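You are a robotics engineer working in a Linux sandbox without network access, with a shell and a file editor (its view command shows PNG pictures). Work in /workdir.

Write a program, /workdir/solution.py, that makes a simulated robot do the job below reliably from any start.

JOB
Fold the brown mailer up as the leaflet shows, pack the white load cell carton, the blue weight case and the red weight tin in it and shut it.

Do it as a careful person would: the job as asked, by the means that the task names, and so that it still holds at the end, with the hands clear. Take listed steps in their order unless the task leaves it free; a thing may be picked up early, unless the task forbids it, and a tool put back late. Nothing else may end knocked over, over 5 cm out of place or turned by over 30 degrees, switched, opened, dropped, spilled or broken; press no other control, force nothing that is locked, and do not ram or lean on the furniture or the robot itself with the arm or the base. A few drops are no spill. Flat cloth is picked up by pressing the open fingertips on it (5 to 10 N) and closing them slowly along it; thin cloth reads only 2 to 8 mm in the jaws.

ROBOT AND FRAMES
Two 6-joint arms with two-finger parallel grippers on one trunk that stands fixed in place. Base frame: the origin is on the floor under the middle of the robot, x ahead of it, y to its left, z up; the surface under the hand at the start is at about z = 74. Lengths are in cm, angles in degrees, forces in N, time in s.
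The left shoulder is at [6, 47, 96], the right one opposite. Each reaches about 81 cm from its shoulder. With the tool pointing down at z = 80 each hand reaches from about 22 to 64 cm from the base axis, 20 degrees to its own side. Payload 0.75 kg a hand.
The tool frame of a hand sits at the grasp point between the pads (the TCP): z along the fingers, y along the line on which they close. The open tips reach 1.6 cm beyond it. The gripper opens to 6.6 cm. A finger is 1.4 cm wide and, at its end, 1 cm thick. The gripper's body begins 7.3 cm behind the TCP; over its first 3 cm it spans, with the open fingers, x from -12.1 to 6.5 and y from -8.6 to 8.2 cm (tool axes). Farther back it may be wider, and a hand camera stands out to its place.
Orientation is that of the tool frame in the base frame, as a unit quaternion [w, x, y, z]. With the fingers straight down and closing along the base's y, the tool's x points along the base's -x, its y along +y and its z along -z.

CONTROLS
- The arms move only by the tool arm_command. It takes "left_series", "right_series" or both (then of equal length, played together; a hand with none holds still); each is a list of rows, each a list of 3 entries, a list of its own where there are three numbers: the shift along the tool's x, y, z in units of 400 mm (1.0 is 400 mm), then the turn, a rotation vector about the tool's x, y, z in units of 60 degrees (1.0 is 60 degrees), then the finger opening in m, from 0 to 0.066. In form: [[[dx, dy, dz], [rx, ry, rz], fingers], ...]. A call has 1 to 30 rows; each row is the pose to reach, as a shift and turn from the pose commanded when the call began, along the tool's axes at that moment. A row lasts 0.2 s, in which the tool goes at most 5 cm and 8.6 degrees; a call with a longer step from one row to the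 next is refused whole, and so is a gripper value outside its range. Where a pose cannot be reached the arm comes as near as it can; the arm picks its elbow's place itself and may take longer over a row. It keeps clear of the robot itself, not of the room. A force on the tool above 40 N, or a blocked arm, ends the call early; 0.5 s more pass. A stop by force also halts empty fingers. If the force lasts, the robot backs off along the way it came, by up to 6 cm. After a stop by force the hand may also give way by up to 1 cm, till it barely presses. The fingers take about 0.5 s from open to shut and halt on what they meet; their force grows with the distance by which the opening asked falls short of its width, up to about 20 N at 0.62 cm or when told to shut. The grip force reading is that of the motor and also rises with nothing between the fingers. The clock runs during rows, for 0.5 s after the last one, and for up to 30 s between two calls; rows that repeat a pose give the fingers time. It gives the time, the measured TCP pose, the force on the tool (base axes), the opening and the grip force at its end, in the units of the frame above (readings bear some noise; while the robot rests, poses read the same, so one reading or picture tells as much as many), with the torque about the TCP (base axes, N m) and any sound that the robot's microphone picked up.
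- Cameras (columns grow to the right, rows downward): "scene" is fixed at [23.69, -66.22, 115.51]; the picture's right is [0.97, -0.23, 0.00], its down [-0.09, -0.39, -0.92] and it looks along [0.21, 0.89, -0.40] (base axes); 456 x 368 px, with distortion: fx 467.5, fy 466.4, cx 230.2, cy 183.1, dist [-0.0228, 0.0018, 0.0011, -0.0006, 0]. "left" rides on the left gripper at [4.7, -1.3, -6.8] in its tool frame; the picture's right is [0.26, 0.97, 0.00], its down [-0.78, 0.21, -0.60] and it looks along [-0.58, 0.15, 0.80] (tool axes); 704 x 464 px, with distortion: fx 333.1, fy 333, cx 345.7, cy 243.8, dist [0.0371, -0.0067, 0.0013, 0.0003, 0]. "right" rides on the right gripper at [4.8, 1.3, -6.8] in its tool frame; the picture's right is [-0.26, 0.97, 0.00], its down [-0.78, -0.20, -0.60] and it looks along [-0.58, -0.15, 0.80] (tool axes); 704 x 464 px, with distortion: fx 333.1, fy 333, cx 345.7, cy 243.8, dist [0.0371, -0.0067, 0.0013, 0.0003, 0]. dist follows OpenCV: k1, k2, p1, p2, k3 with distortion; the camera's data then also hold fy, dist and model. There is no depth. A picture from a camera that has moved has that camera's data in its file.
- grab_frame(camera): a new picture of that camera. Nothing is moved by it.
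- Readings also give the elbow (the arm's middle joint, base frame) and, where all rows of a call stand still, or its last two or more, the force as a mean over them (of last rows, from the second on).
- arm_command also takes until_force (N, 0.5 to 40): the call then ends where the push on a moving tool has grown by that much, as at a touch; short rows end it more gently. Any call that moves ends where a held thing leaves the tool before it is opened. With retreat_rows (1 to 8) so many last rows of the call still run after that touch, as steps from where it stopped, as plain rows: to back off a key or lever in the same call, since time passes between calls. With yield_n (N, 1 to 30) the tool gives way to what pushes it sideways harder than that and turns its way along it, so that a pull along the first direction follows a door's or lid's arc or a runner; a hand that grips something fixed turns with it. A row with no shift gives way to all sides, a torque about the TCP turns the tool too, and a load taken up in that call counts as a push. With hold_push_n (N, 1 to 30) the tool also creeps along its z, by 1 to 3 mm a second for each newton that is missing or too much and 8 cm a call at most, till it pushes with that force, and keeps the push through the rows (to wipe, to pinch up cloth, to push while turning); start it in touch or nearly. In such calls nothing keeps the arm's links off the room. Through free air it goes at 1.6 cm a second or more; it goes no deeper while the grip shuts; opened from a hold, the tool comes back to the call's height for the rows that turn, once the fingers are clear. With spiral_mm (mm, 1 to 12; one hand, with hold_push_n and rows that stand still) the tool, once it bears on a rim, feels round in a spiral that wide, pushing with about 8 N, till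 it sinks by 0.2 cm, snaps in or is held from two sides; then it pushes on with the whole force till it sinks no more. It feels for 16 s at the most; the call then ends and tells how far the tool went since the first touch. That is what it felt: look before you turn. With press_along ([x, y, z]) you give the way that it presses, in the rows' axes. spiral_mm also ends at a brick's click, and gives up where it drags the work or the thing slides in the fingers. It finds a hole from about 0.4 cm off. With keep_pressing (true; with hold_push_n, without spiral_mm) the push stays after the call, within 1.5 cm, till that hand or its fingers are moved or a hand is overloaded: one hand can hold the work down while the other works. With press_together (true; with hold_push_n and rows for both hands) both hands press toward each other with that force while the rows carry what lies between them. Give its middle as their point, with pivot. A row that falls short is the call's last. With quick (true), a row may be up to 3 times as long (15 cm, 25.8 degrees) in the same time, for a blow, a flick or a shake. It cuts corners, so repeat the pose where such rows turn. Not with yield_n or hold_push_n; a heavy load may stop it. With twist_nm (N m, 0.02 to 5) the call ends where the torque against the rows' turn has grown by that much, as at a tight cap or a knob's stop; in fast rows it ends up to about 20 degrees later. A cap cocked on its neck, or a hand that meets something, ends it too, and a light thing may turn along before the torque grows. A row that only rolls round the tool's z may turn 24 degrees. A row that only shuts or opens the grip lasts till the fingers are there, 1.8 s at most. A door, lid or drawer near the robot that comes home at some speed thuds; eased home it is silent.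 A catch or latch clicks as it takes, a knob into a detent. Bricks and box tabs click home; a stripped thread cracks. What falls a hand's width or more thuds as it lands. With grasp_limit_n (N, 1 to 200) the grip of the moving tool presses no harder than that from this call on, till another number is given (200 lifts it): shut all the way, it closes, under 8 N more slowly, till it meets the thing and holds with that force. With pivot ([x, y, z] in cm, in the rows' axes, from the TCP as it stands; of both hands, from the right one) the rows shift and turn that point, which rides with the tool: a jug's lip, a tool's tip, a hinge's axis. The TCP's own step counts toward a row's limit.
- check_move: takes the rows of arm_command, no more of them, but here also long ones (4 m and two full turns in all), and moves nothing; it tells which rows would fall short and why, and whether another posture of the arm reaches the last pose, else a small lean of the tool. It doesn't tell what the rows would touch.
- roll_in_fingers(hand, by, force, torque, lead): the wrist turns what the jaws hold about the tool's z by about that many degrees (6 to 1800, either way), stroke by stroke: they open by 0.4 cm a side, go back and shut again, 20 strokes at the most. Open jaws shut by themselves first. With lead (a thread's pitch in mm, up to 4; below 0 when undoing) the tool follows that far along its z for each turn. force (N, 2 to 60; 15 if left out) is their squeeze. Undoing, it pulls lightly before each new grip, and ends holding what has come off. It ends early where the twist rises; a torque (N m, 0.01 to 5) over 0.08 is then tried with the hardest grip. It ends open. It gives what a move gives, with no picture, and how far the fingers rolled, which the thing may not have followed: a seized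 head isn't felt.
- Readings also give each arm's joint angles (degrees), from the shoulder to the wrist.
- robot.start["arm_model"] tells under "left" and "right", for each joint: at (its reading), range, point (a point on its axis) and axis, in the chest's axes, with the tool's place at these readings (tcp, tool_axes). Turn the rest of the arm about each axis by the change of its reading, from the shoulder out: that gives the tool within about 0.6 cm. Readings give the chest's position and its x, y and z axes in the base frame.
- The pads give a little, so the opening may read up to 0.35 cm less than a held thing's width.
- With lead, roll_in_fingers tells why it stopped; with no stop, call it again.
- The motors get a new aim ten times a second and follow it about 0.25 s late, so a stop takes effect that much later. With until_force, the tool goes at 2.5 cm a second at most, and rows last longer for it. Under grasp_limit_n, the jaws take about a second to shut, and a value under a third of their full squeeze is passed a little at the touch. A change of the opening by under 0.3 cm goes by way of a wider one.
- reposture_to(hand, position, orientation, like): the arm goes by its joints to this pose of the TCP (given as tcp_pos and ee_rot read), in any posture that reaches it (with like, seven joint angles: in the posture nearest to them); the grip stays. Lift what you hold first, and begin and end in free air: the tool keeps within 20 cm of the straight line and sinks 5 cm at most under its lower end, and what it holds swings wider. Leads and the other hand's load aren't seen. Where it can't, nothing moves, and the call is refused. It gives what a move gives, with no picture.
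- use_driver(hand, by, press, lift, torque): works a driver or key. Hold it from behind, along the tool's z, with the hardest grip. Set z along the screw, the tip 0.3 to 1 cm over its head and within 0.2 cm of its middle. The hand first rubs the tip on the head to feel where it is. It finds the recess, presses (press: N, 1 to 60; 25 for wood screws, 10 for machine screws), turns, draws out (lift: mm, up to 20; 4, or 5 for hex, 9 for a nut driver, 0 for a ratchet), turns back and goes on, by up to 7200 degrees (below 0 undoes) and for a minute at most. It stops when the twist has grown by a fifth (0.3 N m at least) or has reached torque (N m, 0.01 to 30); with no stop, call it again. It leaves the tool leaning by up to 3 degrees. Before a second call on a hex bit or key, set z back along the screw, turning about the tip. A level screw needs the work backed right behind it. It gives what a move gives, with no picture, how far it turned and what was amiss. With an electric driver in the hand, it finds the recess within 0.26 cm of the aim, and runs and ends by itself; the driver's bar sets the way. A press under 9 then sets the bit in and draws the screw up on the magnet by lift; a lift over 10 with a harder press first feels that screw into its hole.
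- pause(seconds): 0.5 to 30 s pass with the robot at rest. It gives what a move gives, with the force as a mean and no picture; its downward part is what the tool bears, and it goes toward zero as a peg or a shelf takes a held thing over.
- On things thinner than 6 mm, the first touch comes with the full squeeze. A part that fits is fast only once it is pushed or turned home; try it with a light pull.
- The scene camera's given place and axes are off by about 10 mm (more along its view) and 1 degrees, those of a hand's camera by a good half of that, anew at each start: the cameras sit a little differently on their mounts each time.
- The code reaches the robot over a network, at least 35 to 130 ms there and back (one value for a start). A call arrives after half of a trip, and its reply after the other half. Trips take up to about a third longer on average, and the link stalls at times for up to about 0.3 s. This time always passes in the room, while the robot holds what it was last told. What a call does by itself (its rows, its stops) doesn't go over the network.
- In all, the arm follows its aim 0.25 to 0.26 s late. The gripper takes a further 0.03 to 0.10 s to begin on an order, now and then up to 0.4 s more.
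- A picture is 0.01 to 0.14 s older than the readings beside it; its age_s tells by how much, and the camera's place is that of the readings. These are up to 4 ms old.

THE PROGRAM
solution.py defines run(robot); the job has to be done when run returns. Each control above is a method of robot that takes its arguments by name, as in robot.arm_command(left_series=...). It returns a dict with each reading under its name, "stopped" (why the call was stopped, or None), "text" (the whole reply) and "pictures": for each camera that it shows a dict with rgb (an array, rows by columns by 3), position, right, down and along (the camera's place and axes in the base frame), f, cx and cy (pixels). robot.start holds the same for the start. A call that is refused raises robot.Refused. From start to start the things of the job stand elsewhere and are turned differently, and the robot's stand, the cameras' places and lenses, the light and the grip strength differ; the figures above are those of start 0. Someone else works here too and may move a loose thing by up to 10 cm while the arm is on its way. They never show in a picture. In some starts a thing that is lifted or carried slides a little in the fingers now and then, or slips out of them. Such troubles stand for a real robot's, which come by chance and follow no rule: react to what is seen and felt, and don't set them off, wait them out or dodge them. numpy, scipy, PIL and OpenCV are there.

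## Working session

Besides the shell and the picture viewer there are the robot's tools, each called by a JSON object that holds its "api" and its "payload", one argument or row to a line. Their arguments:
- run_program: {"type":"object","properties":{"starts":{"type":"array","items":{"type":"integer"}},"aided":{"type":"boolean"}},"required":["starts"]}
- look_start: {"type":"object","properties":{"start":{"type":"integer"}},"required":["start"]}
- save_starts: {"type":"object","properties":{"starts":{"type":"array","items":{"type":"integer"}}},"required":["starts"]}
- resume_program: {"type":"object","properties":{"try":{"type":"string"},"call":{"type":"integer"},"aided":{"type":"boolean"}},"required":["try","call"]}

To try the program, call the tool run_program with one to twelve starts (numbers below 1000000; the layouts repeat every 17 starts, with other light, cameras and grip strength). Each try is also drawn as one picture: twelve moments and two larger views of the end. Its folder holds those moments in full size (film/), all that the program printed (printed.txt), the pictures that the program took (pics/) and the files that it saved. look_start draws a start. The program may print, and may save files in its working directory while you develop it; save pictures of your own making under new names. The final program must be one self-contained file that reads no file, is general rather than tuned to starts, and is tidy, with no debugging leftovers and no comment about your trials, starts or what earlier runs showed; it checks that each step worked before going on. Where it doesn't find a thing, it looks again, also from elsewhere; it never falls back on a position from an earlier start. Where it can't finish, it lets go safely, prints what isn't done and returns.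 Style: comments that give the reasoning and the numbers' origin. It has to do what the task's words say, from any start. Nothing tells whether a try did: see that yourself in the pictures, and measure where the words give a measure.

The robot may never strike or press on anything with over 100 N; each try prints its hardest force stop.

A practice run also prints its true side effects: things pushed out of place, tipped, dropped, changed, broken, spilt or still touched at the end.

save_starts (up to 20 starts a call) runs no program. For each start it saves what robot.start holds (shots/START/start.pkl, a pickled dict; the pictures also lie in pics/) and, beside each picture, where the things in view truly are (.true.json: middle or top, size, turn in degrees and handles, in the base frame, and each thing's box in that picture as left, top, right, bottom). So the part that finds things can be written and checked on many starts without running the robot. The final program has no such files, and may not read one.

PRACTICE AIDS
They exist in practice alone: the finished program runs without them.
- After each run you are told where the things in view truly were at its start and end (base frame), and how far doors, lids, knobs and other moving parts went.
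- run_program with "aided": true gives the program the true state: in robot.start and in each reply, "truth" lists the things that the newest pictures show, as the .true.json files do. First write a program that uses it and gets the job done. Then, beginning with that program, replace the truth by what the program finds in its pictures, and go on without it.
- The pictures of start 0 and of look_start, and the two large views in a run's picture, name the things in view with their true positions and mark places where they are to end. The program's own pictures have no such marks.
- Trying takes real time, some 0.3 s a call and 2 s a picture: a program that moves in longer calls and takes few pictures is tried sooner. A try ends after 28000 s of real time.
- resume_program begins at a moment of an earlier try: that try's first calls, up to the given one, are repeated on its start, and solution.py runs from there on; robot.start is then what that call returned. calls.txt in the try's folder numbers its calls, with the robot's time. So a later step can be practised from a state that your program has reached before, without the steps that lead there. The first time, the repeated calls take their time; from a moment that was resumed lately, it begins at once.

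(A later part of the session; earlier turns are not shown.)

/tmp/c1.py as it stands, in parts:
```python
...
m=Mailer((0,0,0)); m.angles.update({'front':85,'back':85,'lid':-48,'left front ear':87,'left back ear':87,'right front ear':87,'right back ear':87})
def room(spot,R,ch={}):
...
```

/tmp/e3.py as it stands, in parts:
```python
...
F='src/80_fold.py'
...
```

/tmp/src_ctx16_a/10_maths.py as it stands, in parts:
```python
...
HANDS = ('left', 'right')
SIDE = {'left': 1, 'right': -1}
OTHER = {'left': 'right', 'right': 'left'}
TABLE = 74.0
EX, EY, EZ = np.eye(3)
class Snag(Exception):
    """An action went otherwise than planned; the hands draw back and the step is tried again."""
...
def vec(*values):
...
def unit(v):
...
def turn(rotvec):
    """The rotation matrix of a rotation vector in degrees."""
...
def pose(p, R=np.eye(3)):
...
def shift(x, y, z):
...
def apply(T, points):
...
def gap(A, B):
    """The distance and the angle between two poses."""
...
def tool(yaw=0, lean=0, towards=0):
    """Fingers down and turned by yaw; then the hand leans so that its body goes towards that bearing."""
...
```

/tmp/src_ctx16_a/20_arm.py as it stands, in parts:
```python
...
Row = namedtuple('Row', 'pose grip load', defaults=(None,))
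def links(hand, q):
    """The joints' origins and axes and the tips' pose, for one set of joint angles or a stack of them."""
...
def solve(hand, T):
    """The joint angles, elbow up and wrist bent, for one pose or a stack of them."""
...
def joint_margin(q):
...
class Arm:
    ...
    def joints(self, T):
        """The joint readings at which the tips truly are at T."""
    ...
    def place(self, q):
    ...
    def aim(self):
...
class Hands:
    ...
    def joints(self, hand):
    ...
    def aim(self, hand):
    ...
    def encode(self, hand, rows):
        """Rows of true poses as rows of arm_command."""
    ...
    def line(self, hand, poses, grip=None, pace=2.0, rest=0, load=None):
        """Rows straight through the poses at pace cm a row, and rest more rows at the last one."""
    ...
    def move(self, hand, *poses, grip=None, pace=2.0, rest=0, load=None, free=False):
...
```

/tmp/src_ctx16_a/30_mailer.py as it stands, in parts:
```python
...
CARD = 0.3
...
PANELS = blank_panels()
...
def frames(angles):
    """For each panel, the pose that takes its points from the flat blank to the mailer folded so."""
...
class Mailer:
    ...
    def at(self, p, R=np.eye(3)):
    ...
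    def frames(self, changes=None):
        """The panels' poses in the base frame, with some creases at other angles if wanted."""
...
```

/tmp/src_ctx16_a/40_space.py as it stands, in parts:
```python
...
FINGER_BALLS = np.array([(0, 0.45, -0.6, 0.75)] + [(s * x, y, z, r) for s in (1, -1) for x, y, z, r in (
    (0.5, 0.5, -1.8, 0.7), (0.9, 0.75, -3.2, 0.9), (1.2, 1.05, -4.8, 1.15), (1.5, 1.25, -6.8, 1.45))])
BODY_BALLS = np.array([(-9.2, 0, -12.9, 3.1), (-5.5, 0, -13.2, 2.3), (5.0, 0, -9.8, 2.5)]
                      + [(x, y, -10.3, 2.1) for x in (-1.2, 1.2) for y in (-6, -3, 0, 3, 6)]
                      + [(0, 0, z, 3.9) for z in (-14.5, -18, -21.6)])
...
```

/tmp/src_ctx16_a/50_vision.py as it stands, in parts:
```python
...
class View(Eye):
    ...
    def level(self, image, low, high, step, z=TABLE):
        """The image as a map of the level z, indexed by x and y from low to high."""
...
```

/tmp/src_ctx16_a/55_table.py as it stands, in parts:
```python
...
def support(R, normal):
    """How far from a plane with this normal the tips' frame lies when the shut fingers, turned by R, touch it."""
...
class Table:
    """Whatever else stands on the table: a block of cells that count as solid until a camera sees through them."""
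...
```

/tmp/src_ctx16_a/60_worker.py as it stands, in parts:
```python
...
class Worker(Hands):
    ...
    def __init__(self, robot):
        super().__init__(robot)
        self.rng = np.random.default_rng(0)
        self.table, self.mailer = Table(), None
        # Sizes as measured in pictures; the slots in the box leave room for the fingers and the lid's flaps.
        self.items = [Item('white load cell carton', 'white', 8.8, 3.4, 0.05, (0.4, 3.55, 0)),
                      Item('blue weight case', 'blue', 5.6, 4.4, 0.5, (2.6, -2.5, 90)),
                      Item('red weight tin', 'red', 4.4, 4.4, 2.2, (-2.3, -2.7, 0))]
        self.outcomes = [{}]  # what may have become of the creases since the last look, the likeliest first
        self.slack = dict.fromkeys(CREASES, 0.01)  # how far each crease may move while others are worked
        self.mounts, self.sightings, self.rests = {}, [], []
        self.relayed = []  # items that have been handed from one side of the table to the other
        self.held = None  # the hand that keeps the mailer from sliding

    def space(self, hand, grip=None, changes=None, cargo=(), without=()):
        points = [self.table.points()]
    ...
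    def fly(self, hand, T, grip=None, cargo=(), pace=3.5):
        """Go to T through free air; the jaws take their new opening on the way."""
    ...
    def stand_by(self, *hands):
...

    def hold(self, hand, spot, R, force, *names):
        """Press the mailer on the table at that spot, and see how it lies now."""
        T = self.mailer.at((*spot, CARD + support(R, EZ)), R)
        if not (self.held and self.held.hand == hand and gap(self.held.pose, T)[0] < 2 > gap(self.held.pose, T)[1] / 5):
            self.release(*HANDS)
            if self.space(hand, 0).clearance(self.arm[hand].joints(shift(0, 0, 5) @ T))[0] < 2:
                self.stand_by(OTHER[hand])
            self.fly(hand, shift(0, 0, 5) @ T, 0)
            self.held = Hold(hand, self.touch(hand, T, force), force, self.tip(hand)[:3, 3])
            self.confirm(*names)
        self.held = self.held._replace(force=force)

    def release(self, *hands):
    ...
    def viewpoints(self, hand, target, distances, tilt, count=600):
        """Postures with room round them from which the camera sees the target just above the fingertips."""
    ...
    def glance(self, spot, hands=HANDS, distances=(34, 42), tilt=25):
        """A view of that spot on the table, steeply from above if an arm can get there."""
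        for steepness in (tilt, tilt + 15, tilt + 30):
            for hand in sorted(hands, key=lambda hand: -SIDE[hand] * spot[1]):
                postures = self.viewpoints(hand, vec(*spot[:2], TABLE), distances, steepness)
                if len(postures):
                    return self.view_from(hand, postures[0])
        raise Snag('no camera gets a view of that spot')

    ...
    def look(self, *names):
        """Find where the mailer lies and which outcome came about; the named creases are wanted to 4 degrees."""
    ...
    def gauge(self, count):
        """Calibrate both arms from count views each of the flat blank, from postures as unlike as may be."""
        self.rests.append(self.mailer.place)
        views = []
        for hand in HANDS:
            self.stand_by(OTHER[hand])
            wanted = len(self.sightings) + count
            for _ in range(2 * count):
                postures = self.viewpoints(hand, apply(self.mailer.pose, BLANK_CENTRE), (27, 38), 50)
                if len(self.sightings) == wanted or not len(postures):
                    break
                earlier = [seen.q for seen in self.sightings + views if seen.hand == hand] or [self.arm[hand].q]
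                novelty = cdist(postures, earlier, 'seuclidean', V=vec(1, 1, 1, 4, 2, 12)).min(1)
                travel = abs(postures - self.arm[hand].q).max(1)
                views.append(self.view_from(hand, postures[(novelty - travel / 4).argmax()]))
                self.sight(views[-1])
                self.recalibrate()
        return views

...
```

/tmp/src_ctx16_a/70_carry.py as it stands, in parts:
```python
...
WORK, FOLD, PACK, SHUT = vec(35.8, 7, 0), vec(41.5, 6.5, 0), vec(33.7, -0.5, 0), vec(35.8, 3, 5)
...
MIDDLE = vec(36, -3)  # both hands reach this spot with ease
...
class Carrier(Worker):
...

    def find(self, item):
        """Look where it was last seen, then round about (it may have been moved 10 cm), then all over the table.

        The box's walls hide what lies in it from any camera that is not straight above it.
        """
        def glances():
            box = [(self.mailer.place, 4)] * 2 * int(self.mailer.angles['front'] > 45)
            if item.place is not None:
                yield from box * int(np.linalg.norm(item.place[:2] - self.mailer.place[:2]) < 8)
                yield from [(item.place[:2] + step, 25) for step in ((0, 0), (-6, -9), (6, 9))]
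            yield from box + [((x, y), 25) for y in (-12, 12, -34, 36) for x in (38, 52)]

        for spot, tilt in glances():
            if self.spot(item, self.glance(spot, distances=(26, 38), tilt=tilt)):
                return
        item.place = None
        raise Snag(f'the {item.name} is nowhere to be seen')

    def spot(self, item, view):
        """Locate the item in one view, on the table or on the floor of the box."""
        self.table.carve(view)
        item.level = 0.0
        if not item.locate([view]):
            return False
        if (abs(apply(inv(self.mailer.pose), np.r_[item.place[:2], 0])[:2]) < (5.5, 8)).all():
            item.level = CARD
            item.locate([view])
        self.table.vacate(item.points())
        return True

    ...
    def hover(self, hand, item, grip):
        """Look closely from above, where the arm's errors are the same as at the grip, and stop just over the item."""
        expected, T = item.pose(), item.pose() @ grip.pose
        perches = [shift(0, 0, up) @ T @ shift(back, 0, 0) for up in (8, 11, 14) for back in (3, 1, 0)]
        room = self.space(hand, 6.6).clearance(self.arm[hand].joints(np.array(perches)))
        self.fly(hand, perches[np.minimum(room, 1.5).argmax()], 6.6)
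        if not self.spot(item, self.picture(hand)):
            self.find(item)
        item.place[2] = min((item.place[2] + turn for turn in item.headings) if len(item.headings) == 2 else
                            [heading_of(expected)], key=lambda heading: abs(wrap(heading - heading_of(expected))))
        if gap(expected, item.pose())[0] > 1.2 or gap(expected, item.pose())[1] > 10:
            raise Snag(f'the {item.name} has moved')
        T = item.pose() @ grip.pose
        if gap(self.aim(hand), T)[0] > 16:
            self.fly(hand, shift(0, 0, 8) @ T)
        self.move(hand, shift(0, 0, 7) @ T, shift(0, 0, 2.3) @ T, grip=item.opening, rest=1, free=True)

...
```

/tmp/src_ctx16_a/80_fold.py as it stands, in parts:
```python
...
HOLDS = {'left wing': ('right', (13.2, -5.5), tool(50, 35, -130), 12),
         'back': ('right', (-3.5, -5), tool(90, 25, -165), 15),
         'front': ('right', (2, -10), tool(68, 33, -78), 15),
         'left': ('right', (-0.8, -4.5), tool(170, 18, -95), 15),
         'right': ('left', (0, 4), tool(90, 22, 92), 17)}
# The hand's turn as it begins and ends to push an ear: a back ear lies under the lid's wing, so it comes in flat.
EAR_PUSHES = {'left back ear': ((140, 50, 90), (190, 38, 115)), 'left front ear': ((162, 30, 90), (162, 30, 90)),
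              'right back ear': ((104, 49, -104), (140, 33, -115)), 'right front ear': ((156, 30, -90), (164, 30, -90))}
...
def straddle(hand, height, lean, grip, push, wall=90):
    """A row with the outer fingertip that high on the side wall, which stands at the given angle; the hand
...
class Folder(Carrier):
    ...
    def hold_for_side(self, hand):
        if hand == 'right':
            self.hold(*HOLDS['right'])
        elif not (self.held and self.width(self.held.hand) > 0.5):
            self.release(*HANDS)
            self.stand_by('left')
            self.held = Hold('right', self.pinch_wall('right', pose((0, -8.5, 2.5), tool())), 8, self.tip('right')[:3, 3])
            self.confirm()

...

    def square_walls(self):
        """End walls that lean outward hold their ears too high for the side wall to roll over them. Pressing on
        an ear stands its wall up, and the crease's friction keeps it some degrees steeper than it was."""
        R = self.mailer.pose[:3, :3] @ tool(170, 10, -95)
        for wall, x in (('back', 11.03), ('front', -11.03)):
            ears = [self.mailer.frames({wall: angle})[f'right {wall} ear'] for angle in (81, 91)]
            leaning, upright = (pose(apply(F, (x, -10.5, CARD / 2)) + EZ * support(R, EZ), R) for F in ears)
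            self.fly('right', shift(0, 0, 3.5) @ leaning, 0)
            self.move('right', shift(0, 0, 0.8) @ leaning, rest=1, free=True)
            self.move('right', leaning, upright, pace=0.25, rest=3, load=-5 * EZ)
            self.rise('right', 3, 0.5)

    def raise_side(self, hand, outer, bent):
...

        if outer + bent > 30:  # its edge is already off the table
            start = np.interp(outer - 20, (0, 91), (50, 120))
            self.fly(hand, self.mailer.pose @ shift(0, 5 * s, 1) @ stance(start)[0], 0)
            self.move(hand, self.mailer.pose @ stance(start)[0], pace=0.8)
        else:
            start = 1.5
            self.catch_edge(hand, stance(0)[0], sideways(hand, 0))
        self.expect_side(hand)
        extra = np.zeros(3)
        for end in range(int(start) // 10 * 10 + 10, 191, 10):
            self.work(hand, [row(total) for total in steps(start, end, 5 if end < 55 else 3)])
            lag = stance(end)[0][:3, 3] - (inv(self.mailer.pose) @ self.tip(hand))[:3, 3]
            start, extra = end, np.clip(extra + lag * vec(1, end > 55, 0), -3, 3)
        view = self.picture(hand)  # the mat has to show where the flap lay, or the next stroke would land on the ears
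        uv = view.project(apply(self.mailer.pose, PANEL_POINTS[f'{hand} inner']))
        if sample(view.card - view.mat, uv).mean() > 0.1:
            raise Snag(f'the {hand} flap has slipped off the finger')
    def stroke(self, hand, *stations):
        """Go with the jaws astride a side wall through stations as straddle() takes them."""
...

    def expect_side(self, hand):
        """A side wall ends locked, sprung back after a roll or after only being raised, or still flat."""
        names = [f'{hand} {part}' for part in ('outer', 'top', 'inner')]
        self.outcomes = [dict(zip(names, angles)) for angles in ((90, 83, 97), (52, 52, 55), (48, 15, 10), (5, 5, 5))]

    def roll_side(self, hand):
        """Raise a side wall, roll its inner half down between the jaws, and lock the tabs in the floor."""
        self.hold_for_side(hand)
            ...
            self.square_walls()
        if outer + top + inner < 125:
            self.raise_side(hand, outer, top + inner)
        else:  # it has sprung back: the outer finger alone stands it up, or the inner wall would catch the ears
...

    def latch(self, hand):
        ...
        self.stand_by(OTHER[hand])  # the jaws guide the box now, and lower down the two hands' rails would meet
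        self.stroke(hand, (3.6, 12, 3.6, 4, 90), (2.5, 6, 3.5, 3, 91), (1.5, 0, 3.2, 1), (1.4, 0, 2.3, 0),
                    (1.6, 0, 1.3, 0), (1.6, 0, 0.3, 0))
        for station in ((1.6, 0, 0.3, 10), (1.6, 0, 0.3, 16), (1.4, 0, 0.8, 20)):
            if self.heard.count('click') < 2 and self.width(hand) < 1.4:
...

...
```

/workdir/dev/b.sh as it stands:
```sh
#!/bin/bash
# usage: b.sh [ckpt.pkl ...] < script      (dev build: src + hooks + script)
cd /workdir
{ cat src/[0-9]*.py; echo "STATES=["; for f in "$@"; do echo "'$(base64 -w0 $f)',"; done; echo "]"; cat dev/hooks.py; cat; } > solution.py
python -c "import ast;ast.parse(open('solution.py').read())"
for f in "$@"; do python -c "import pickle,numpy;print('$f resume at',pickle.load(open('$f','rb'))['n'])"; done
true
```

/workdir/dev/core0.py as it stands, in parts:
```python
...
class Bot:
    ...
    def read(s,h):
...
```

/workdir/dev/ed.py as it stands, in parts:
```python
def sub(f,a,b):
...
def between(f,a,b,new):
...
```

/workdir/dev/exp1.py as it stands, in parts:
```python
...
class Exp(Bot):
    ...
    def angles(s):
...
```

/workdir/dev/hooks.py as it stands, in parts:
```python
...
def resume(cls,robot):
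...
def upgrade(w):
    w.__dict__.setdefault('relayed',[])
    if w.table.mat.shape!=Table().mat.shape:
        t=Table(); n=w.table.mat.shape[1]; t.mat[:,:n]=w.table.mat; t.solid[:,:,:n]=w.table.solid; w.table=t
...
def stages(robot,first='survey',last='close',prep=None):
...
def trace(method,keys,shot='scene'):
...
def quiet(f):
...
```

```bash
cd /workdir; grep -l "square" runs/*/printed.txt runs/*/log.txt 2>/dev/null | while read f; do if grep -q "front=" $f; then echo "== $f"; grep -E " (square|raise_|stroke) " $f | sed -E 's/ +/ /g; s/ e \[.*\] [0-9.]+ / /; s/L(outer|top|inner)[=~]-?[0-9]+//g; s/ +/ /g' | awk 'NR==1||NR==2||NR==5||NR==6||NR==22||NR==26' | cut -c1-150; fi; done | head -70
```

```text
== runs/068_start1/log.txt
 358 raise_ l [18.2 11.2 3.9] back=-0 Lbear=0 lid=0 Lwing=50 Rbear=0
 360 raise_ l [18.3 8.9 1.9] back=-0 Lbear=0 lid=0 Lwing=50 Rbear=0
 409 raise_ l [15.3 9.5 10.8] back=87 Lbear=-43 lid=-44 Lwing=8 Rbear~-43
 410 raise_ l [10.6 9.5 10.8] back=87 Lbear=-43 lid=-45 Lwing=11 Rbear~-43
 809 raise_ r [ 0. -14.2 6.9] back=85 Lbear=90 front=86 Lfear=89 Rinner=12 Rbear=89 Router=50 Rtop=15 Rfear=88
 816 raise_ r [ -0.1 -10. 7.8] back=85 Lbear=91 front=86 Lfear=89 Rinner=10 Rbear=89 Router=88 Rtop=13 Rfear=89
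== runs/068_start14/log.txt
 351 raise_ l [18.6 11.1 4.2] back=-0 Rbear=0 Lbear=0 lid=-0 Lwing=48
 353 raise_ l [18.1 9.1 1.6] back=-0 Rbear=0 Lbear=0 lid=-0 Lwing=48
 402 raise_ l [15.1 9.3 10.6] back=86 Rbear~-28 Lbear=-28 lid=-44 Lwing=7
 404 raise_ l [10.2 9.5 10.6] back=84 Rbear~-28 Lbear=-28 lid=-44 Lwing=9
 806 raise_ r [ -0.1 -14.1 6.9] Rinner=9 Rtop=17 Router=50 back=79 front=85 Rfear=90 Rbear=90 Lbear=89 Lfear=87
 812 raise_ r [ 0. -9.9 7.8] Rinner=8 Rtop=15 Router=90 back=79 front=85 Rfear=90 Rbear=90 Lbear=89 Lfear=88
== runs/068_start15/log.txt
 346 raise_ l [18.7 11.1 4.3] back=0 Rbear=0 Lwing=48 Lbear=0 lid=-0
 348 raise_ l [18. 9. 1.6] back=-0 Rbear=0 Lwing=48 Lbear=0 lid=-0
 397 raise_ l [14.8 9.2 10.6] back=86 Rbear~-29 Lwing=8 Lbear=-29 lid=-43
 398 raise_ l [10.1 9.7 10.6] back=85 Rbear~-29 Lwing=11 Lbear=-29 lid=-43
 800 raise_ r [ 0. -14. 7.1] Rfear=90 Rinner=9 Rtop=23 Router=50 front=86 back=85 Rbear=90 Lbear=87 Lfear=90
 806 raise_ r [ 0. -10. 7.9] Rfear=90 Rinner=8 Rtop=20 Router=87 front=86 back=84 Rbear=90 Lbear=87 Lfear=89
== runs/068_start2/log.txt
 390 raise_ l [18.6 11. 4.4] Rbear=0 back=-0 Lbear=0 lid=0 Lwing=51
 392 raise_ l [18. 8.9 1.5] Rbear=0 back=-0 Lbear=0 lid=0 Lwing=51
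 443 raise_ l [15. 8.8 10.5] Rbear~-31 back=84 Lbear=-31 lid=-41 Lwing=7
 445 raise_ l [10.2 9.6 10.5] Rbear~-31 back=84 Lbear=-31 lid=-44 Lwing=11
 866 raise_ r [ 0. -14.1 7. ] Rinner=12 front=85 Rtop=21 Lfear=89 Rbear=90 Rfear=89 Router=49 back=84 Lbear=88
 873 raise_ r [-0. -9.8 7.8] Rinner=9 front=85 Rtop=17 Lfear=89 Rbear=90 Rfear=89 Router=89 back=84 Lbear=89
== runs/068_start3/log.txt
 391 raise_ l [18.4 11.2 3.8] Lbear=0 Lwing=49 back=-0 lid=0 Rbear=0
 393 raise_ l [18.3 9. 1.8] Lbear=0 Lwing=49 back=-0 lid=0 Rbear=0
 442 raise_ l [15.3 9.5 10.7] Lbear=-42 Lwing=8 back=87 lid=-44 Rbear~-42
 444 raise_ l [10.5 9.5 10.7] Lbear=-42 Lwing=10 back=87 lid=-46 Rbear~-42
 856 raise_ r [ 0.1 -14.1 7. ] Lbear=88 back=88 Lfear=88 Rbear=89 front=86 Router=49 Rtop=21 Rinner=11 Rfear=89
 862 raise_ r [-0.1 -9.9 7.8] Lbear=88 back=88 Lfear=88 Rbear=89 front=86 Router=89 Rtop=17 Rinner=9 Rfear=89
== runs/068_start39/log.txt
 361 raise_ l [18.5 11.2 3.9] Rbear=0 back=-0 Lbear=0 Lwing=49 lid=0
 363 raise_ l [18.1 9.1 1.6] Rbear=0 back=-0 Lbear=0 Lwing=49 lid=0
 413 raise_ l [14.8 9.1 10.7] Rbear~-37 back=87 Lbear=-37 Lwing=7 lid=-44
 415 raise_ l [10.4 9.7 10.7] Rbear~-37 back=86 Lbear=-37 Lwing=9 lid=-45
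 829 raise_ r [ -0.1 -13.9 7.2] Rinner=9 Router=52 Rfear=89 Rtop=20 front=84 Rbear=91 back=80 Lfear=89 Lbear=89
 835 raise_ r [ 0. -10.1 7.9] Rinner=8 Router=87 Rfear=89 Rtop=18 front=84 Rbear=91 back=80 Lfear=89 Lbear=89
== runs/068_start4/log.txt
 309 raise_ l [18.5 11. 4.3] Lbear=0 back=-0 Lwing=48 lid=0 Rbear=0
 311 raise_ l [17.9 9.2 1.5] Lbear=0 back=-0 Lwing=48 lid=0 Rbear=0
 361 raise_ l [14.8 9.5 10.6] Lbear=-38 back=85 Lwing=7 lid=-42 Rbear~-38
 363 raise_ l [10.4 9.7 10.6] Lbear=-38 back=85 Lwing=10 lid=-45 Rbear~-38
 784 raise_ r [ 0. -14.2 7. ] Lbear=89 back=86 Lfear=88 Rinner=11 Rtop=17 Router=50 Rfear=90 Rbear=89 front=88
 790 raise_ r [ -0. -10. 7.8] Lbear=90 back=86 Lfear=88 Rinner=9 Rtop=14 Router=89 Rfear=90 Rbear=89 front=88
== runs/068_start41/log.txt
 358 raise_ l [18.6 11.2 4.1] back=-0 Lbear=0 Rbear=0 lid=-0 Lwing=48
 360 raise_ l [17.9 8.9 1.7] back=-0 Lbear=0 Rbear=0 lid=-0 Lwing=48
 410 raise_ l [15.2 9.1 10.5] back=85 Lbear=-26 Rbear~-26 lid=-42 Lwing=7
 412 raise_ l [10.1 9.6 10.4] back=85 Lbear=-26 Rbear~-26 lid=-42 Lwing=9
 828 raise_ r [ 0. -14. 7.2] back=78 Lbear=89 Rbear=91 Rinner=10 Router=52 front=88 Rtop=16 Lfear=87 Rfear=87
 834 raise_ r [-0. -9.7 8. ] back=78 Lbear=89 Rbear=91 Rinner=9 Router=89 front=88 Rtop=15 Lfear=87 Rfear=89
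== runs/068_start45/log.txt
 363 raise_ l [18.6 10.9 4.4] lid=0 Lwing=51 back=-0 Lbear=0 Rbear=0
 365 raise_ l [17.9 9. 1.6] lid=0 Lwing=51 back=-0 Lbear=0 Rbear=0
 416 raise_ l [15.6 9.4 10.5] lid=-42 Lwing=7 back=84 Lbear=-13 Rbear~-13
 418 raise_ l [10.2 9.5 10.6] lid=-42 Lwing=10 back=81 Lbear=-13 Rbear~-13
 828 raise_ r [ -0.1 -13.9 7.1] back=78 Lbear=92 Rbear=90 Rfear=89 Router=51 front=86 Rtop=18 Lfear=89 Rinner=10
 835 raise_ r [ 0. -10.1 7.7] back=78 Lbear=93 Rbear=90 Rfear=89 Router=89 front=86 Rtop=15 Lfear=89 Rinner=8
== runs/068_start6/log.txt
 358 raise_ l [18.3 11.1 3.9] back=-0 Lbear=0 Rbear=0 Lwing=48 lid=-0
 360 raise_ l [18.4 9. 1.7] back=-0 Lbear=0 Rbear=0 Lwing=48 lid=-0
 411 raise_ l [14.7 8.9 10.9] back=87 Lbear=-39 Rbear~-39 Lwing=7 lid=-45
 413 raise_ l [10.7 9.6 10.9] back=86 Lbear=-39 Rbear~-39 Lwing=9 lid=-46
 833 raise_ r [ -0.1 -14.3 6.9] Rinner=11 front=87 Lfear=87 Rtop=16 back=81 Rfear=90 Router=49 Lbear=89 Rbear=88 
 840 raise_ r [-0. -9.9 7.8] Rinner=9 front=87 Lfear=87 Rtop=14 back=81 Rfear=90 Router=90 Lbear=89 Rbear=90 
```

```bash
cd /workdir; cat > /tmp/c2.py <<'E'
exec(open('/tmp/c1.py').read().split('for spot in')[0])
m.place=FOLD.copy()
def balls(T,grip):
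    f=FINGER_BALLS+vec(0,grip/2,0,0); b=np.vstack([BODY_BALLS,f,f*vec(1,-1,1,1)]); return apply(T,b[:,:3]),b[:,3]
rows=[straddle('right',4.3,15,3.7,4,88),Row(pose((0,-8.1,5.5),tool(0,15,-90)),4.6),Row(pose((0,-8.4,7.5),tool(0,17,-90)),3.4)]
for spot in [(0,4),(0,3.5),(0,3),(0,2.5),(0,2)]:
    for R in [(90,28,92),(90,22,92),(90,18,92),(90,14,92)]:
        Rm=tool(*R); T=m.at((*spot,CARD+support(Rm,EZ)),Rm); c,r=balls(T,0)
        d=min((cdist(c,c2)-r[:,None]-r2).min() for c2,r2 in [balls(m.pose@x.pose,x.grip) for x in rows])
        ro=room(spot,Rm,{'right outer':90,'right top':75,'right inner':25})
        print(spot,R,'hands',round(d,1),{k:float(v[0]) for k,v in ro.items() if 'ear' in k or 'inner' in k or k=='lid'},joint_margin(solve('left',T)).round())
E
python /tmp/c2.py
```

```text
(0, 4) (90, 28, 92) hands 5.0 {'lid': 1.39, 'left front ear': -0.49, 'left back ear': -0.34} 22.0
(0, 4) (90, 22, 92) hands 4.1 {'lid': 1.25, 'left front ear': 0.04, 'left back ear': 0.13} 25.0
(0, 4) (90, 18, 92) hands 3.6 {'lid': 1.27, 'left front ear': 0.43, 'left back ear': 0.49} 28.0
(0, 4) (90, 14, 92) hands 3.1 {'lid': 1.36, 'left front ear': 0.84, 'left back ear': 0.88} 29.0
(0, 3.5) (90, 28, 92) hands 4.6 {'lid': 1.11, 'left front ear': -0.3, 'left back ear': -0.18} 22.0
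(0, 3.5) (90, 22, 92) hands 3.7 {'lid': 1.1, 'left front ear': 0.33, 'left back ear': 0.4} 25.0
(0, 3.5) (90, 18, 92) hands 3.2 {'lid': 1.21, 'left front ear': 0.76, 'left back ear': 0.81} 28.0
(0, 3.5) (90, 14, 92) hands 2.8 {'lid': 1.37, 'left front ear': 1.2, 'left back ear': 1.23} 28.0
(0, 3) (90, 28, 92) hands 4.2 {'lid': 0.89, 'left front ear': 0.03, 'left back ear': 0.12} 22.0
(0, 3) (90, 22, 92) hands 3.3 {'lid': 1.02, 'left front ear': 0.69, 'left back ear': 0.75} 25.0
(0, 3) (90, 18, 92) hands 2.8 {'lid': 1.2, 'left front ear': 1.14, 'left back ear': 1.19} 28.0
(0, 3) (90, 14, 92) hands 2.4 {'lid': 1.35, 'left front ear': 1.59, 'left back ear': 1.62} 28.0
(0, 2.5) (90, 28, 92) hands 3.8 {'lid': 0.73, 'left front ear': 0.43, 'left back ear': 0.5} 22.0
(0, 2.5) (90, 22, 92) hands 2.9 {'lid': 1.01, 'left front ear': 1.1, 'left back ear': 1.15} 26.0
(0, 2.5) (90, 18, 92) hands 2.5 {'lid': 1.2, 'left front ear': 1.56, 'left back ear': 1.59} 29.0
(0, 2.5) (90, 14, 92) hands 2.1 {'lid': 1.36, 'left front ear': 2.01, 'left back ear': 2.04} 27.0
(0, 2) (90, 28, 92) hands 3.3 {'lid': 0.65, 'left front ear': 0.86, 'left back ear': 0.92} 23.0
(0, 2) (90, 22, 92) hands 2.5 {'lid': 1.03, 'left front ear': 1.53, 'left back ear': 1.58} 26.0
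(0, 2) (90, 18, 92) hands 2.1 {'lid': 1.22, 'left front ear': 1.99, 'left back ear': 2.03} 28.0
(0, 2) (90, 14, 92) hands 1.8 {'lid': 1.36, 'left front ear': 2.45, 'left back ear': 2.48} 27.0
```

```bash
cd /workdir; sed 's/  */ /g' runs/087_start165/log.txt | grep -E "front=" | sed -n '30,200p' | awk '{t=$1" "$2" "$3; match($0,/front=[0-9]+ back[=~][0-9]+/); s=substr($0,RSTART,RLENGTH); if(s!=p) printf "%s %s; ", t, s; p=s}' | cut -c1-1500
```

```text
908 stroke r front=92 back=87; 959 make_w l front=87 back=84; 990 make_w l front=87 back=86; 1022 stroke r front=87 back=85; 1026 stroke r front=86 back=85; 1033 stroke r front=86 back=84; 1035 stroke r front=86 back=86; 1037 stroke r front=86 back=87; 1040 stroke r front=85 back=86; 1044 latch r front=85 back=85; 1085 make_w l front=87 back=83; 1100 square r front=87 back=84; 1103 square r front=87 back=92; 1105 square r front=87 back=91; 1110 square r front=92 back=91; 1112 square r front=87 back=91; 1150 stroke r front=86 back=91; 1152 stroke r front=86 back=90; 1161 stroke r front=89 back=90; 1162 stroke r front=89 back=91; 1164 stroke r front=86 back=88; 1168 latch r front=84 back=87; 1210 make_w l front=84 back=84; 1232 square r front=89 back=84; 1235 square r front=89 back=90; 1243 square r front=92 back=90; 1261 raise_ r front=92 back=89; 1281 stroke r front=87 back=89; 1286 stroke r front=86 back=88; 1290 stroke r front=86 back=89; 1292 stroke r front=88 back=92; 1293 stroke r front=88 back=90; 1295 stroke r front=85 back=88; 1296 latch r front=85 back=87; 1299 latch r front=84 back=87; 1341 make_w l front=83 back=84; 1362 square r front=92 back=84; 1365 square r front=92 back=90; 1412 stroke r front=87 back=89; 1417 stroke r front=86 back=88; 1422 stroke r front=85 back=88; 1424 stroke r front=87 back=88; 1427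 stroke r front=86 back=86; 1430 latch r front=86 back=85; 
```

```bash
cd /workdir; dev/b.sh runs/086_start165/ck_ears.pkl <<'E'
def main(robot):
    w=resume(Job,robot); w.release(*HANDS); w.stand_by('right')
    def balls(T,grip):
        f=FINGER_BALLS+vec(0,grip/2,0,0); b=np.vstack([BODY_BALLS,f,f*vec(1,-1,1,1)]); return apply(T,b[:,:3]),b[:,3]
    up=shift(0,0,12)@w.mailer.pose
    for h in HANDS: print(h,w.arm[h].offset.round(1))
    R=tool(90,22,92); w.fly('left',up@pose((0,3,0.6),R),0)
    row=straddle('right',4.3,15,3.7,4,88)
    w.fly('right',up@shift(0,-4,0)@row.pose,3.7)
    for dy in (0,0.5,1,1.5,2,2.5,3,3.5,4):
        T=up@shift(0,dy,0)@row.pose; a=w.arm['right']; keep=(a.command,a.q,a.way)
        rows=w.encode('right',w.line('right',[T],3.7)); a.command,a.q,a.way=keep
        r=w.robot.r.check_move(right_series=rows)
        c,r1=balls(w.aim('left'),0); c2,r2=balls(T,3.7)
        d1=(cdist(c,c2)-r1[:,None]-r2).min()
        c,r1=balls(w.arm['left'].command,0); c2,r2=balls(links('right',a.joints(T)).tip,3.7)
        print(dy,round(d1,1),round((cdist(c,c2)-r1[:,None]-r2).min(),1),r['text'][:150].replace('\n',' '))
run=main
E
```

```text
runs/086_start165/ck_ears.pkl resume at 350
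```

{"api": "resume_program", "payload": {
  "try": "086_start165",
  "call": 350
}}

```text
start 165: the program ran to its end; ended at 850 s after 13 calls; force stops 0; side effects: none; picture: runs/088_start165/film.png
truly, at the start (base frame, cm): brown mailer middle [35.0, 32.6, 74.1], turned -122.0 degrees; white load cell carton middle [47.3, -9.5, 74.8], turned 36.0 degrees; brown mailer inside top [35.4, 32.4, 74.3], turned -122.0 degrees; blue weight case middle [28.9, -9.1, 74.8], turned 147.0 degrees; red weight tin middle [37.0, 0.9, 74.8], turned -141.0 degrees; blue spacer middle [36.5, -19.0, 74.6], turned -86.0 degrees; brown mailer right lid wing middle [44.2, 15.2, 74.1], turned to 0.0 degrees (shut 90.0, open 0.0); brown mailer left outer wall middle [41.3, 42.5, 74.1], turned to -0.0 degrees (shut 90.0, open 0.0); brown mailer left wall top middle [43.0, 45.3, 74.1], turned to 0.0 degrees (shut 90.0, open 0.0); brown mailer right back ear middle [36.3, 18.8, 74.1], turned to 0.0 degrees (shut 90.0, open 0.0); thumb nut middle [44.0, -19.0, 74.7], turned 0.0 degrees; brown mailer left inner wall middle [44.7, 48.0, 74.1], turned to 0.0 degrees (shut 90.0, open 0.0); brown mailer left front ear middle [33.8, 46.4, 74.1], turned to -0.0 degrees (shut 90.0, open 0.0); brown mailer right inner wall middle [25.4, 17.2, 74.1], turned to 0.0 degrees (shut 90.0, open 0.0); brown mailer left back ear middle [48.0, 37.4, 74.1], turned to 0.0 degrees (shut 90.0, open 0.0); brown mailer right wall top middle [27.1, 19.9, 74.1], turned to 0.0 degrees (shut 90.0, open 0.0)
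truly, at the end (base frame, cm): brown mailer middle [42.2, 5.7, 74.1], turned -90.0 degrees; white load cell carton middle [56.1, -23.1, 74.8], turned 90.0 degrees; brown mailer inside top [42.6, 5.7, 74.3], turned -90.0 degrees; blue weight case middle [57.3, 41.8, 74.8], turned -120.0 degrees; red weight tin middle [53.3, 52.0, 74.8], turned -93.0 degrees; brown mailer lid middle [52.8, 5.7, 83.3], turned to -45.6 degrees (shut 90.0, open 0.0); brown mailer left back ear middle [45.6, 14.2, 77.2], turned to 88.8 degrees (shut 90.0, open 0.0); brown mailer left lid wing middle [52.5, 15.5, 83.7], turned to 11.2 degrees (shut 90.0, open 0.0); brown mailer left front ear middle [38.7, 14.2, 77.1], turned to 88.2 degrees (shut 90.0, open 0.0); brown mailer back wall middle [48.1, 5.7, 77.0], turned to 83.7 degrees (shut 90.0, open 0.0); brown mailer front wall middle [36.3, 5.6, 77.0], turned to 84.9 degrees (shut 90.0, open 0.0); brown mailer right lid wing middle [52.9, -4.1, 83.4], turned to 0.2 degrees (shut 90.0, open 0.0); brown mailer right back ear middle [45.7, -2.9, 77.2], turned to 88.0 degrees (shut 90.0, open 0.0); brown mailer right front ear middle [38.8, -2.9, 77.1], turned to 89.1 degrees (shut 90.0, open 0.0); brown mailer left outer wall middle [42.1, 17.4, 74.2], turned to 0.1 degrees (shut 90.0, open 0.0); brown mailer tuck flap middle [59.1, 5.7, 88.2], turned to 0.0 degrees (shut 90.0, open 0.0)
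truly, parts that move: brown mailer right lid wing turns from 90 (shut) to 0 (open) degrees: 0 at the start, 0 to 0.2 on the way, 0.2 at the end; brown mailer left outer wall turns from 90 (shut) to 0 (open) degrees: -0 at the start, -0 to 0.1 on the way, 0.1 at the end; brown mailer left wall top turns from 90 (shut) to 0 (open) degrees: 0 at the start, 0 to 0.1 on the way, 0.1 at the end; brown mailer right back ear turns from 90 (shut) to 0 (open) degrees: 0 at the start, 0 to 88 on the way, 88 at the end; brown mailer left inner wall turns from 90 (shut) to 0 (open) degrees: 0 at the start, 0 to 0 on the way, -0 at the end; brown mailer left front ear turns from 90 (shut) to 0 (open) degrees: -0 at the start, -0 to 90.3 on the way, 88.2 at the end; brown mailer right inner wall turns from 90 (shut) to 0 (open) degrees: 0 at the start, 0 to 0 on the way, 0 at the end; brown mailer left back ear turns from 90 (shut) to 0 (open) degrees: 0 at the start, 0 to 88.8 on the way, 88.8 at the end
left [-0.1  0.4  0.1 -0.  -0.2  2.7]
right [ 0.9 -0.2  0.3 -2.3 -0.1  0.9]
0 3.3 2.7 every row is in reach
0.5 2.9 2.3 every row is in reach
1 2.5 1.8 every row is in reach
1.5 2.2 1.4 every row is in reach
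2 1.8 0.9 every row is in reach
2.5 1.5 0.5 every row is in reach
3 1.2 0.1 every row is in reach
3.5 0.9 -0.3 every row is in reach
4 0.4 -0.7 every row is in reach
```

```bash
cd /workdir; cat dev/ed.py; sed -n 1,110p src/50_vision.py | grep -n -E "def |card|class " ; grep -n "def sample" -A8 src/*.py; sed -n '/CKPT survey/,$p' runs/086_start154/log.txt | head -12 | cut -c1-150
```

```text
def sub(f,a,b):
    f='/workdir/'+f; s=open(f).read(); assert s.count(a)==1,(f,s.count(a),a); open(f,'w').write(s.replace(a,b))
def between(f,a,b,new):
    f='/workdir/'+f; s=open(f).read(); i=s.index(a); j=s.index(b,i) if b else len(s); open(f,'w').write(s[:i]+new+s[j:])
5:def ramp(value, low, high):
9:def sample(image, uv):
14:class Eye:
17:    def __init__(self, lens, size, camera):
20:    def project(self, points):
24:    def slope(self, points, normals):
29:    def paint(self, corners, splits, scale=1):
36:    def shadow(self, centres, radii):
45:    def ground(self, uv, z=TABLE):
51:def hues(rgb):
57:def white_balance(rgb):
67:class View(Eye):
70:    The log ratio of red to blue is 0.4 to 0.9 on the card and under 0.2 on the mat, the robot and white things.
73:    def __init__(self, picture, arm):
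86:        self.card = ramp(warm, 0.14, 0.42) * (red > 0.17 * warm - 0.1 * (warm < 0.42)) * (red < 0.72 * warm)
87:        self.card *= self.light > 12
97:        self.evidence = self.card - self.mat - self.white
100:    def level(self, image, low, high, step, z=TABLE):
107:    def crossings(self, inside, uv, normals, radius, hiding):
108:        """How far along each normal the inside class ends, and whether it ends there in plain sight."""
src/50_vision.py:9:def sample(image, uv):
src/50_vision.py-10-    """The image's values at sub-pixel places, and 0 outside it."""
src/50_vision.py-11-    return ndimage.map_coordinates(image, [uv[..., 1], uv[..., 0]], order=1, mode='constant')
src/50_vision.py-12-
src/50_vision.py-13-
src/50_vision.py-14-class Eye:
src/50_vision.py-15-    """A pinhole camera at a pose in the base frame."""
src/50_vision.py-16-
src/50_vision.py-17-    def __init__(self, lens, size, camera):
CKPT survey 48 t 109 pics 19 cpu 18
   carry white left lean 0 skew 0 w 3.4 [30.2 -4.5 38.1] -> [38. 49.] 120
While trying to move the white load cell carton aside: the white load cell carton is nowhere to be seen.
While trying to move the white load cell carton aside: the white load cell carton is nowhere to be seen.
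While trying to move the white load cell carton aside: the white load cell carton is nowhere to be seen.
While trying to move the white load cell carton aside: the white load cell carton is nowhere to be seen.
While trying to move the white load cell carton aside: the white load cell carton is nowhere to be seen.
While trying to move the white load cell carton aside: the white load cell carton is nowhere to be seen.
GIVEUP could not move the white load cell carton aside
real 202
```

```bash
cd /workdir; sed -n 14,104p src/50_vision.py
```

```text
class Eye:
    """A pinhole camera at a pose in the base frame."""

    def __init__(self, lens, size, camera):
        self.lens, self.size, self.camera = lens, size, camera

    def project(self, points):
        local = (points - self.camera[:3, 3]) @ self.camera[:3, :3]
        return local[..., :2] / np.maximum(local[..., 2:], 1) * self.lens.diagonal()[:2] + self.lens[:2, 2]

    def slope(self, points, normals):
        """How fast each point's image moves along its normal as the point moves (pixels per cm)."""
        uv = self.project(points)
        return np.stack([((self.project(points + d / 100) - uv) * normals).sum(-1) * 100 for d in np.eye(3)], -1)

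    def paint(self, corners, splits, scale=1):
        """The silhouette of convex polygons, scale times smaller than the picture."""
        mask = np.zeros((self.size[1] // scale, self.size[0] // scale), np.uint8)
        for polygon in np.split((((self.project(corners) + 0.5) / scale - 0.5) * 16).astype(np.int32), splits):
            cv2.fillConvexPoly(mask, polygon, 1, shift=4)
        return mask

    def shadow(self, centres, radii):
        """The part of the picture that these balls hide."""
        mask = np.zeros(self.size[::-1], np.uint8)
        depths = (centres - self.camera[:3, 3]) @ self.camera[:3, 2]
        for uv, depth, radius in zip(self.project(centres), depths, radii):
            if depth > radius + 1:
                cv2.circle(mask, uv.astype(int).tolist(), int(self.lens[0, 0] * radius / depth), 1, -1)
        return mask

    def ground(self, uv, z=TABLE):
        """Where the pixels' rays meet the level z; rays above the horizon end far away."""
        rays = np.c_[(uv - self.lens[:2, 2]) / self.lens.diagonal()[:2], np.ones(len(uv))] @ self.camera[:3, :3].T
        return self.camera[:3, 3] + rays * (z - self.camera[2, 3]) / np.minimum(rays[:, 2:], -0.01)


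def hues(rgb):
    """Log ratios of the colour channels, which keep their value in shade: red to blue, and green to these two."""
    r, g, b = np.moveaxis(np.log(rgb), -1, 0)
    return r - b, g - (r + b) / 2


def white_balance(rgb):
    """The channels' gains that give the mat, the greenest large thing in view, its true hues of 0 and 0.17."""
    warm, green = (hue[rgb[..., 1] > 50] for hue in hues(cv2.blur(rgb, (7, 7))))
    dull = abs(warm) < 0.5
    greenest = dull & (green >= np.quantile(green[dull], 0.9))
    mat = (abs(warm - np.median(warm[greenest])) < 0.1) & (green > np.median(green[greenest]) - 0.06)
    warm, green = np.median(warm[mat]), np.median(green[mat])
    return np.exp([green - 0.17 - warm / 2, 0, green - 0.17 + warm / 2]).astype(np.float32)


class View(Eye):
    """A hand camera's picture, freed of distortion and colour cast and sorted into colours.

    The log ratio of red to blue is 0.4 to 0.9 on the card and under 0.2 on the mat, the robot and white things.
    """

    def __init__(self, picture, arm):
        lens = np.array([[picture['f'], 0, picture['cx']], [0, picture['fy'], picture['cy']], [0, 0, 1]])
        rgb = cv2.undistort(picture['rgb'], lens, np.asarray(picture['dist'], float))
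        axes = Rotation.from_matrix(np.c_[picture['right'], picture['down'], picture['along']]).as_matrix()
        self.hand, self.grip = arm.hand, arm.grip
        self.q = solve(arm.hand, pose(picture['position'], axes) @ inv(MOUNT[arm.hand]))
        super().__init__(lens, rgb.shape[1::-1], arm.place(self.q) @ arm.mount)
        rgb = cv2.GaussianBlur(rgb.astype(np.float32), (0, 0), 0.8) + 4
        if arm.gains is None:
            arm.gains = white_balance(rgb)
        rgb = np.minimum(rgb * arm.gains, 259 * arm.gains.min())  # overexposed white has to stay white
        self.light, (warm, green) = rgb[..., 1], hues(rgb)
        red, blue = warm / 2 - green, -warm / 2 - green  # each against green
        self.card = ramp(warm, 0.14, 0.42) * (red > 0.17 * warm - 0.1 * (warm < 0.42)) * (red < 0.72 * warm)
        self.card *= self.light > 12
        self.mat = ((green > 0.094) & (abs(warm) < 0.2) & (red < -0.05)).astype(np.float32)
        self.red = ramp(red, 0.3, 0.6) * (red > 0.72 * warm)
        self.blue = ramp(-warm, 0.35, 0.7) * (blue > 0.15)
        lit_mat = (self.mat > 0) & (self.light > 50)
        mat_light = np.median(self.light[lit_mat]) if lit_mat.mean() > 0.02 else 110
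        grey = (1 - self.mat) * (abs(warm) < 0.22) * (abs(green) < 0.2)
        self.white = (grey * ramp(self.light / mat_light, 0.6, 0.8)).astype(np.float32)
        self.dark = np.maximum(grey - self.white, self.light <= 12).astype(np.float32)  # the robot, mostly
        # Evidence for the mailer's silhouette; the robot may hide anything, so it counts neither way.
        self.evidence = self.card - self.mat - self.white
        self.coarse = cv2.resize(self.evidence, (self.size[0] // 2, self.size[1] // 2), interpolation=cv2.INTER_AREA)

    def level(self, image, low, high, step, z=TABLE):
        """The image as a map of the level z, indexed by x and y from low to high."""
        x, y = np.meshgrid(*[np.arange(a, b, step) for a, b in zip(low, high)], indexing='ij')
        points = np.stack([x, y, np.full(x.shape, z)], -1)
        ahead = unit(points - self.camera[:3, 3]) @ self.camera[:3, 2] > 0.3
```

```bash
cd /workdir; python - <<'E'
exec(open('dev/ed.py').read())
between('src/70_carry.py','    def find(self, item):','    def spot(self',"""    def find(self, item):
        \"\"\"Look where it was last seen, then wherever it is likeliest to be: within the 10 cm that someone may have
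        moved it, or else anywhere on the table, but hardly where a picture has shown bare mat or card.

        The box's walls hide what lies in it from any camera that is not straight above it.
        \"\"\"
        cells, spot = self.table.cells, MIDDLE
        odds = 1.0 * (cells[..., 0] > self.table.edge) * (abs(cells) < (61, 56)).all(-1)
        if item.place is not None:
            spot = item.place[:2]
            odds *= 1 + 30 * (np.linalg.norm(cells - spot, axis=-1) < 12)
        for _ in range(14):
            boxed = self.mailer.angles['front'] > 45 and np.linalg.norm(spot - self.mailer.place[:2]) < 8
            view = self.glance(self.mailer.place if boxed else spot, distances=(26, 38), tilt=4 if boxed else 25)
            if self.spot(item, view):
                return
            odds *= 1 - 0.95 * view.level(np.maximum(view.mat, view.card / 2), Table.LOW, Table.HIGH, 1)
            odds[np.linalg.norm(cells - spot, axis=-1) < 6] *= 0.3
            spot = cells.reshape(-1, 2)[ndimage.gaussian_filter(odds, 4, mode='constant').argmax()]
        item.place = None
        raise Snag(f'the {item.name} is nowhere to be seen')

""")
sub('src/70_carry.py',"""            self.find(item)
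        item.place[2]""","""            self.find(item)
            self.stand_by(OTHER[hand])
        item.place[2]""")
sub('src/60_worker.py',"""                postures = self.viewpoints(hand, vec(*spot[:2], TABLE), distances, steepness)
""","""                self.stand_by(OTHER[hand])
                postures = self.viewpoints(hand, vec(*spot[:2], TABLE), distances, steepness)
""")
sub('src/60_worker.py',"""        views = []
        for hand in HANDS:
            self.stand_by(OTHER[hand])
            views += [self.glance(spot, [hand]) for spot in spots[hand]]
""","""        views = [self.glance(spot, [hand]) for hand in HANDS for spot in spots[hand]]
""")
sub('src/60_worker.py',"""    def hold(self, hand, spot, R, force, *names):
        \"\"\"Press the mailer on the table at that spot, and see how it lies now.\"\"\"
        T = self.mailer.at((*spot, CARD + support(R, EZ)), R)
        if not (self.held and self.held.hand == hand and gap(self.held.pose, T)[0] < 2 > gap(self.held.pose, T)[1] / 5):
""","""    def hold(self, hand, spot, R, force, *names, leeway=2.0):
        \"\"\"Press the mailer on the table at that spot and see how it lies now, unless the hand already presses near it.\"\"\"
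        T = self.mailer.at((*spot, CARD + support(R, EZ)), R)
        if not (self.held and self.held.hand == hand and np.less(gap(self.held.pose, T), (leeway, 10)).all()):
""")
sub('src/60_worker.py',"""        self.held = None  # the hand that keeps the mailer from sliding
""","""        self.held = None  # the hand that keeps the mailer from sliding
        self.rolled = None  # the side whose inner wall has last been rolled down into the box
""")
sub('src/80_fold.py',"('left', (0, 4), tool(90, 22, 92), 17)","('left', (0, 3), tool(90, 22, 92), 17)")
sub('src/80_fold.py',"""        if hand == 'right':
            self.hold(*HOLDS['right'])
""","""        if hand == 'right':  # the fingers clear the left ears by 0.7; on an ear, they would tip its wall into the way
            self.hold(*HOLDS['right'], leeway=0.5)
""")
between('src/80_fold.py',"            held = self.held\n            self.move(held.hand, shift(*way)","    def square_walls","""            self.move(self.held.hand, shift(*way) @ self.held.pose, pace=0.5, rest=1, load=unit(way) * 3 - 8 * EZ)
            self.mailer.place = self.mailer.place + way
            self.release(*HANDS)
            self.look()
            self.hold_for_side(hand)

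""")
sub('src/80_fold.py',"""        self.expect_side(hand)
        extra""","""        self.expect_side(hand, (50, 42, 8), (48, 15, 10), (5, 5, 5))
        extra""")
between('src/80_fold.py',"    def expect_side","    def roll_side","""    def expect_side(self, hand, *outcomes):
        \"\"\"Note the angles at which the side wall's three creases may come to rest; let go early, it springs back.\"\"\"
        self.outcomes = [dict(zip((f'{hand} outer', f'{hand} top', f'{hand} inner'), angles)) for angles in outcomes]

""")
sub('src/80_fold.py',"        if outer + top + inner < 125:\n","        if self.rolled != hand or outer < 35:\n")
sub('src/80_fold.py',"""            self.expect_side(hand)
            self.stroke(hand, *[""","""            self.expect_side(hand, (52, 52, 55))
            self.stroke(hand, *[""")
sub('src/80_fold.py',"""        self.stroke(hand, (3.6, 12, 3.6, 4, 90), (2.5, 6, 3.5, 3, 91), (1.5, 0, 3.2, 1), (1.4, 0, 2.3, 0),
                    (1.6, 0, 1.3, 0), (1.6, 0, 0.3, 0))
""","""        self.stroke(hand, (3.6, 12, 3.6, 4, 90), (2.5, 6, 3.5, 3, 91))
        self.rolled = hand
        self.expect_side(hand, (90, 83, 97), (52, 52, 55), (20, 60, 40))
        self.stroke(hand, (1.5, 0, 3.2, 1), (1.4, 0, 2.3, 0), (1.6, 0, 1.3, 0), (1.6, 0, 0.3, 0))
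""")
sub('dev/hooks.py',"    w.__dict__.setdefault('relayed',[])\n","    w.__dict__.setdefault('relayed',[]); w.__dict__.setdefault('rolled',None)\n")
E
cat > /tmp/c3.py <<'E'
exec(open('/tmp/c2.py').read().split('rows=[')[0])
m.angles.update({'right front ear':0,'right back ear':0})
for name in ('right back ear','right front ear'):
    hand,wall,_=name.split(); F=frames(m.angles)[wall]
    hinge = apply(F, PANELS[name].hinge + EX * (5.65 + 1.6) * (1 if wall == 'back' else -1)); axis = F[:3, :3] @ PANELS[name].axis
    def stance(angle, out=0):
        R = tool(*(np.interp(angle, (-40, 25), pair) for pair in zip(*EAR_PUSHES[name])))
        spoke = turn(axis * angle) @ EY * SIDE[hand]; face = np.cross(spoke, axis)
        point = hinge + (np.interp(angle, (-30, 10), (4.3, 3.7)) + out) * spoke
        return pose(point + face * (support(R, face) + CARD / 2), R)
    for y in (4,3):
        Rm=tool(90,22,92); c,r=balls(m.at((0,y,.6),Rm),0)
        print(name,y,[round(float((cdist(c,c2)-r[:,None]-r2).min()),1) for c2,r2 in [balls(m.pose@stance(a),0) for a in (60,100,130,148)]])
E
python /tmp/c3.py
dev/b.sh runs/086_start165/ck_ears.pkl runs/086_start154/ck_survey.pkl <<'E'
trace('roll_side','Router Rtop Rinner Louter Ltop Linner front back')
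run=quiet(lambda robot: stages(robot,*(['sides']*2 if robot.start['time_s']>500 else ['make_room']*2)))
E
```

```text
right back ear 4 [10.9, 8.4, 6.5, 5.8]
right back ear 3 [9.9, 7.5, 5.5, 4.9]
right front ear 4 [10.0, 7.6, 5.7, 4.8]
right front ear 3 [9.1, 6.6, 4.7, 3.9]
runs/086_start165/ck_ears.pkl resume at 350
runs/086_start154/ck_survey.pkl resume at 48
```

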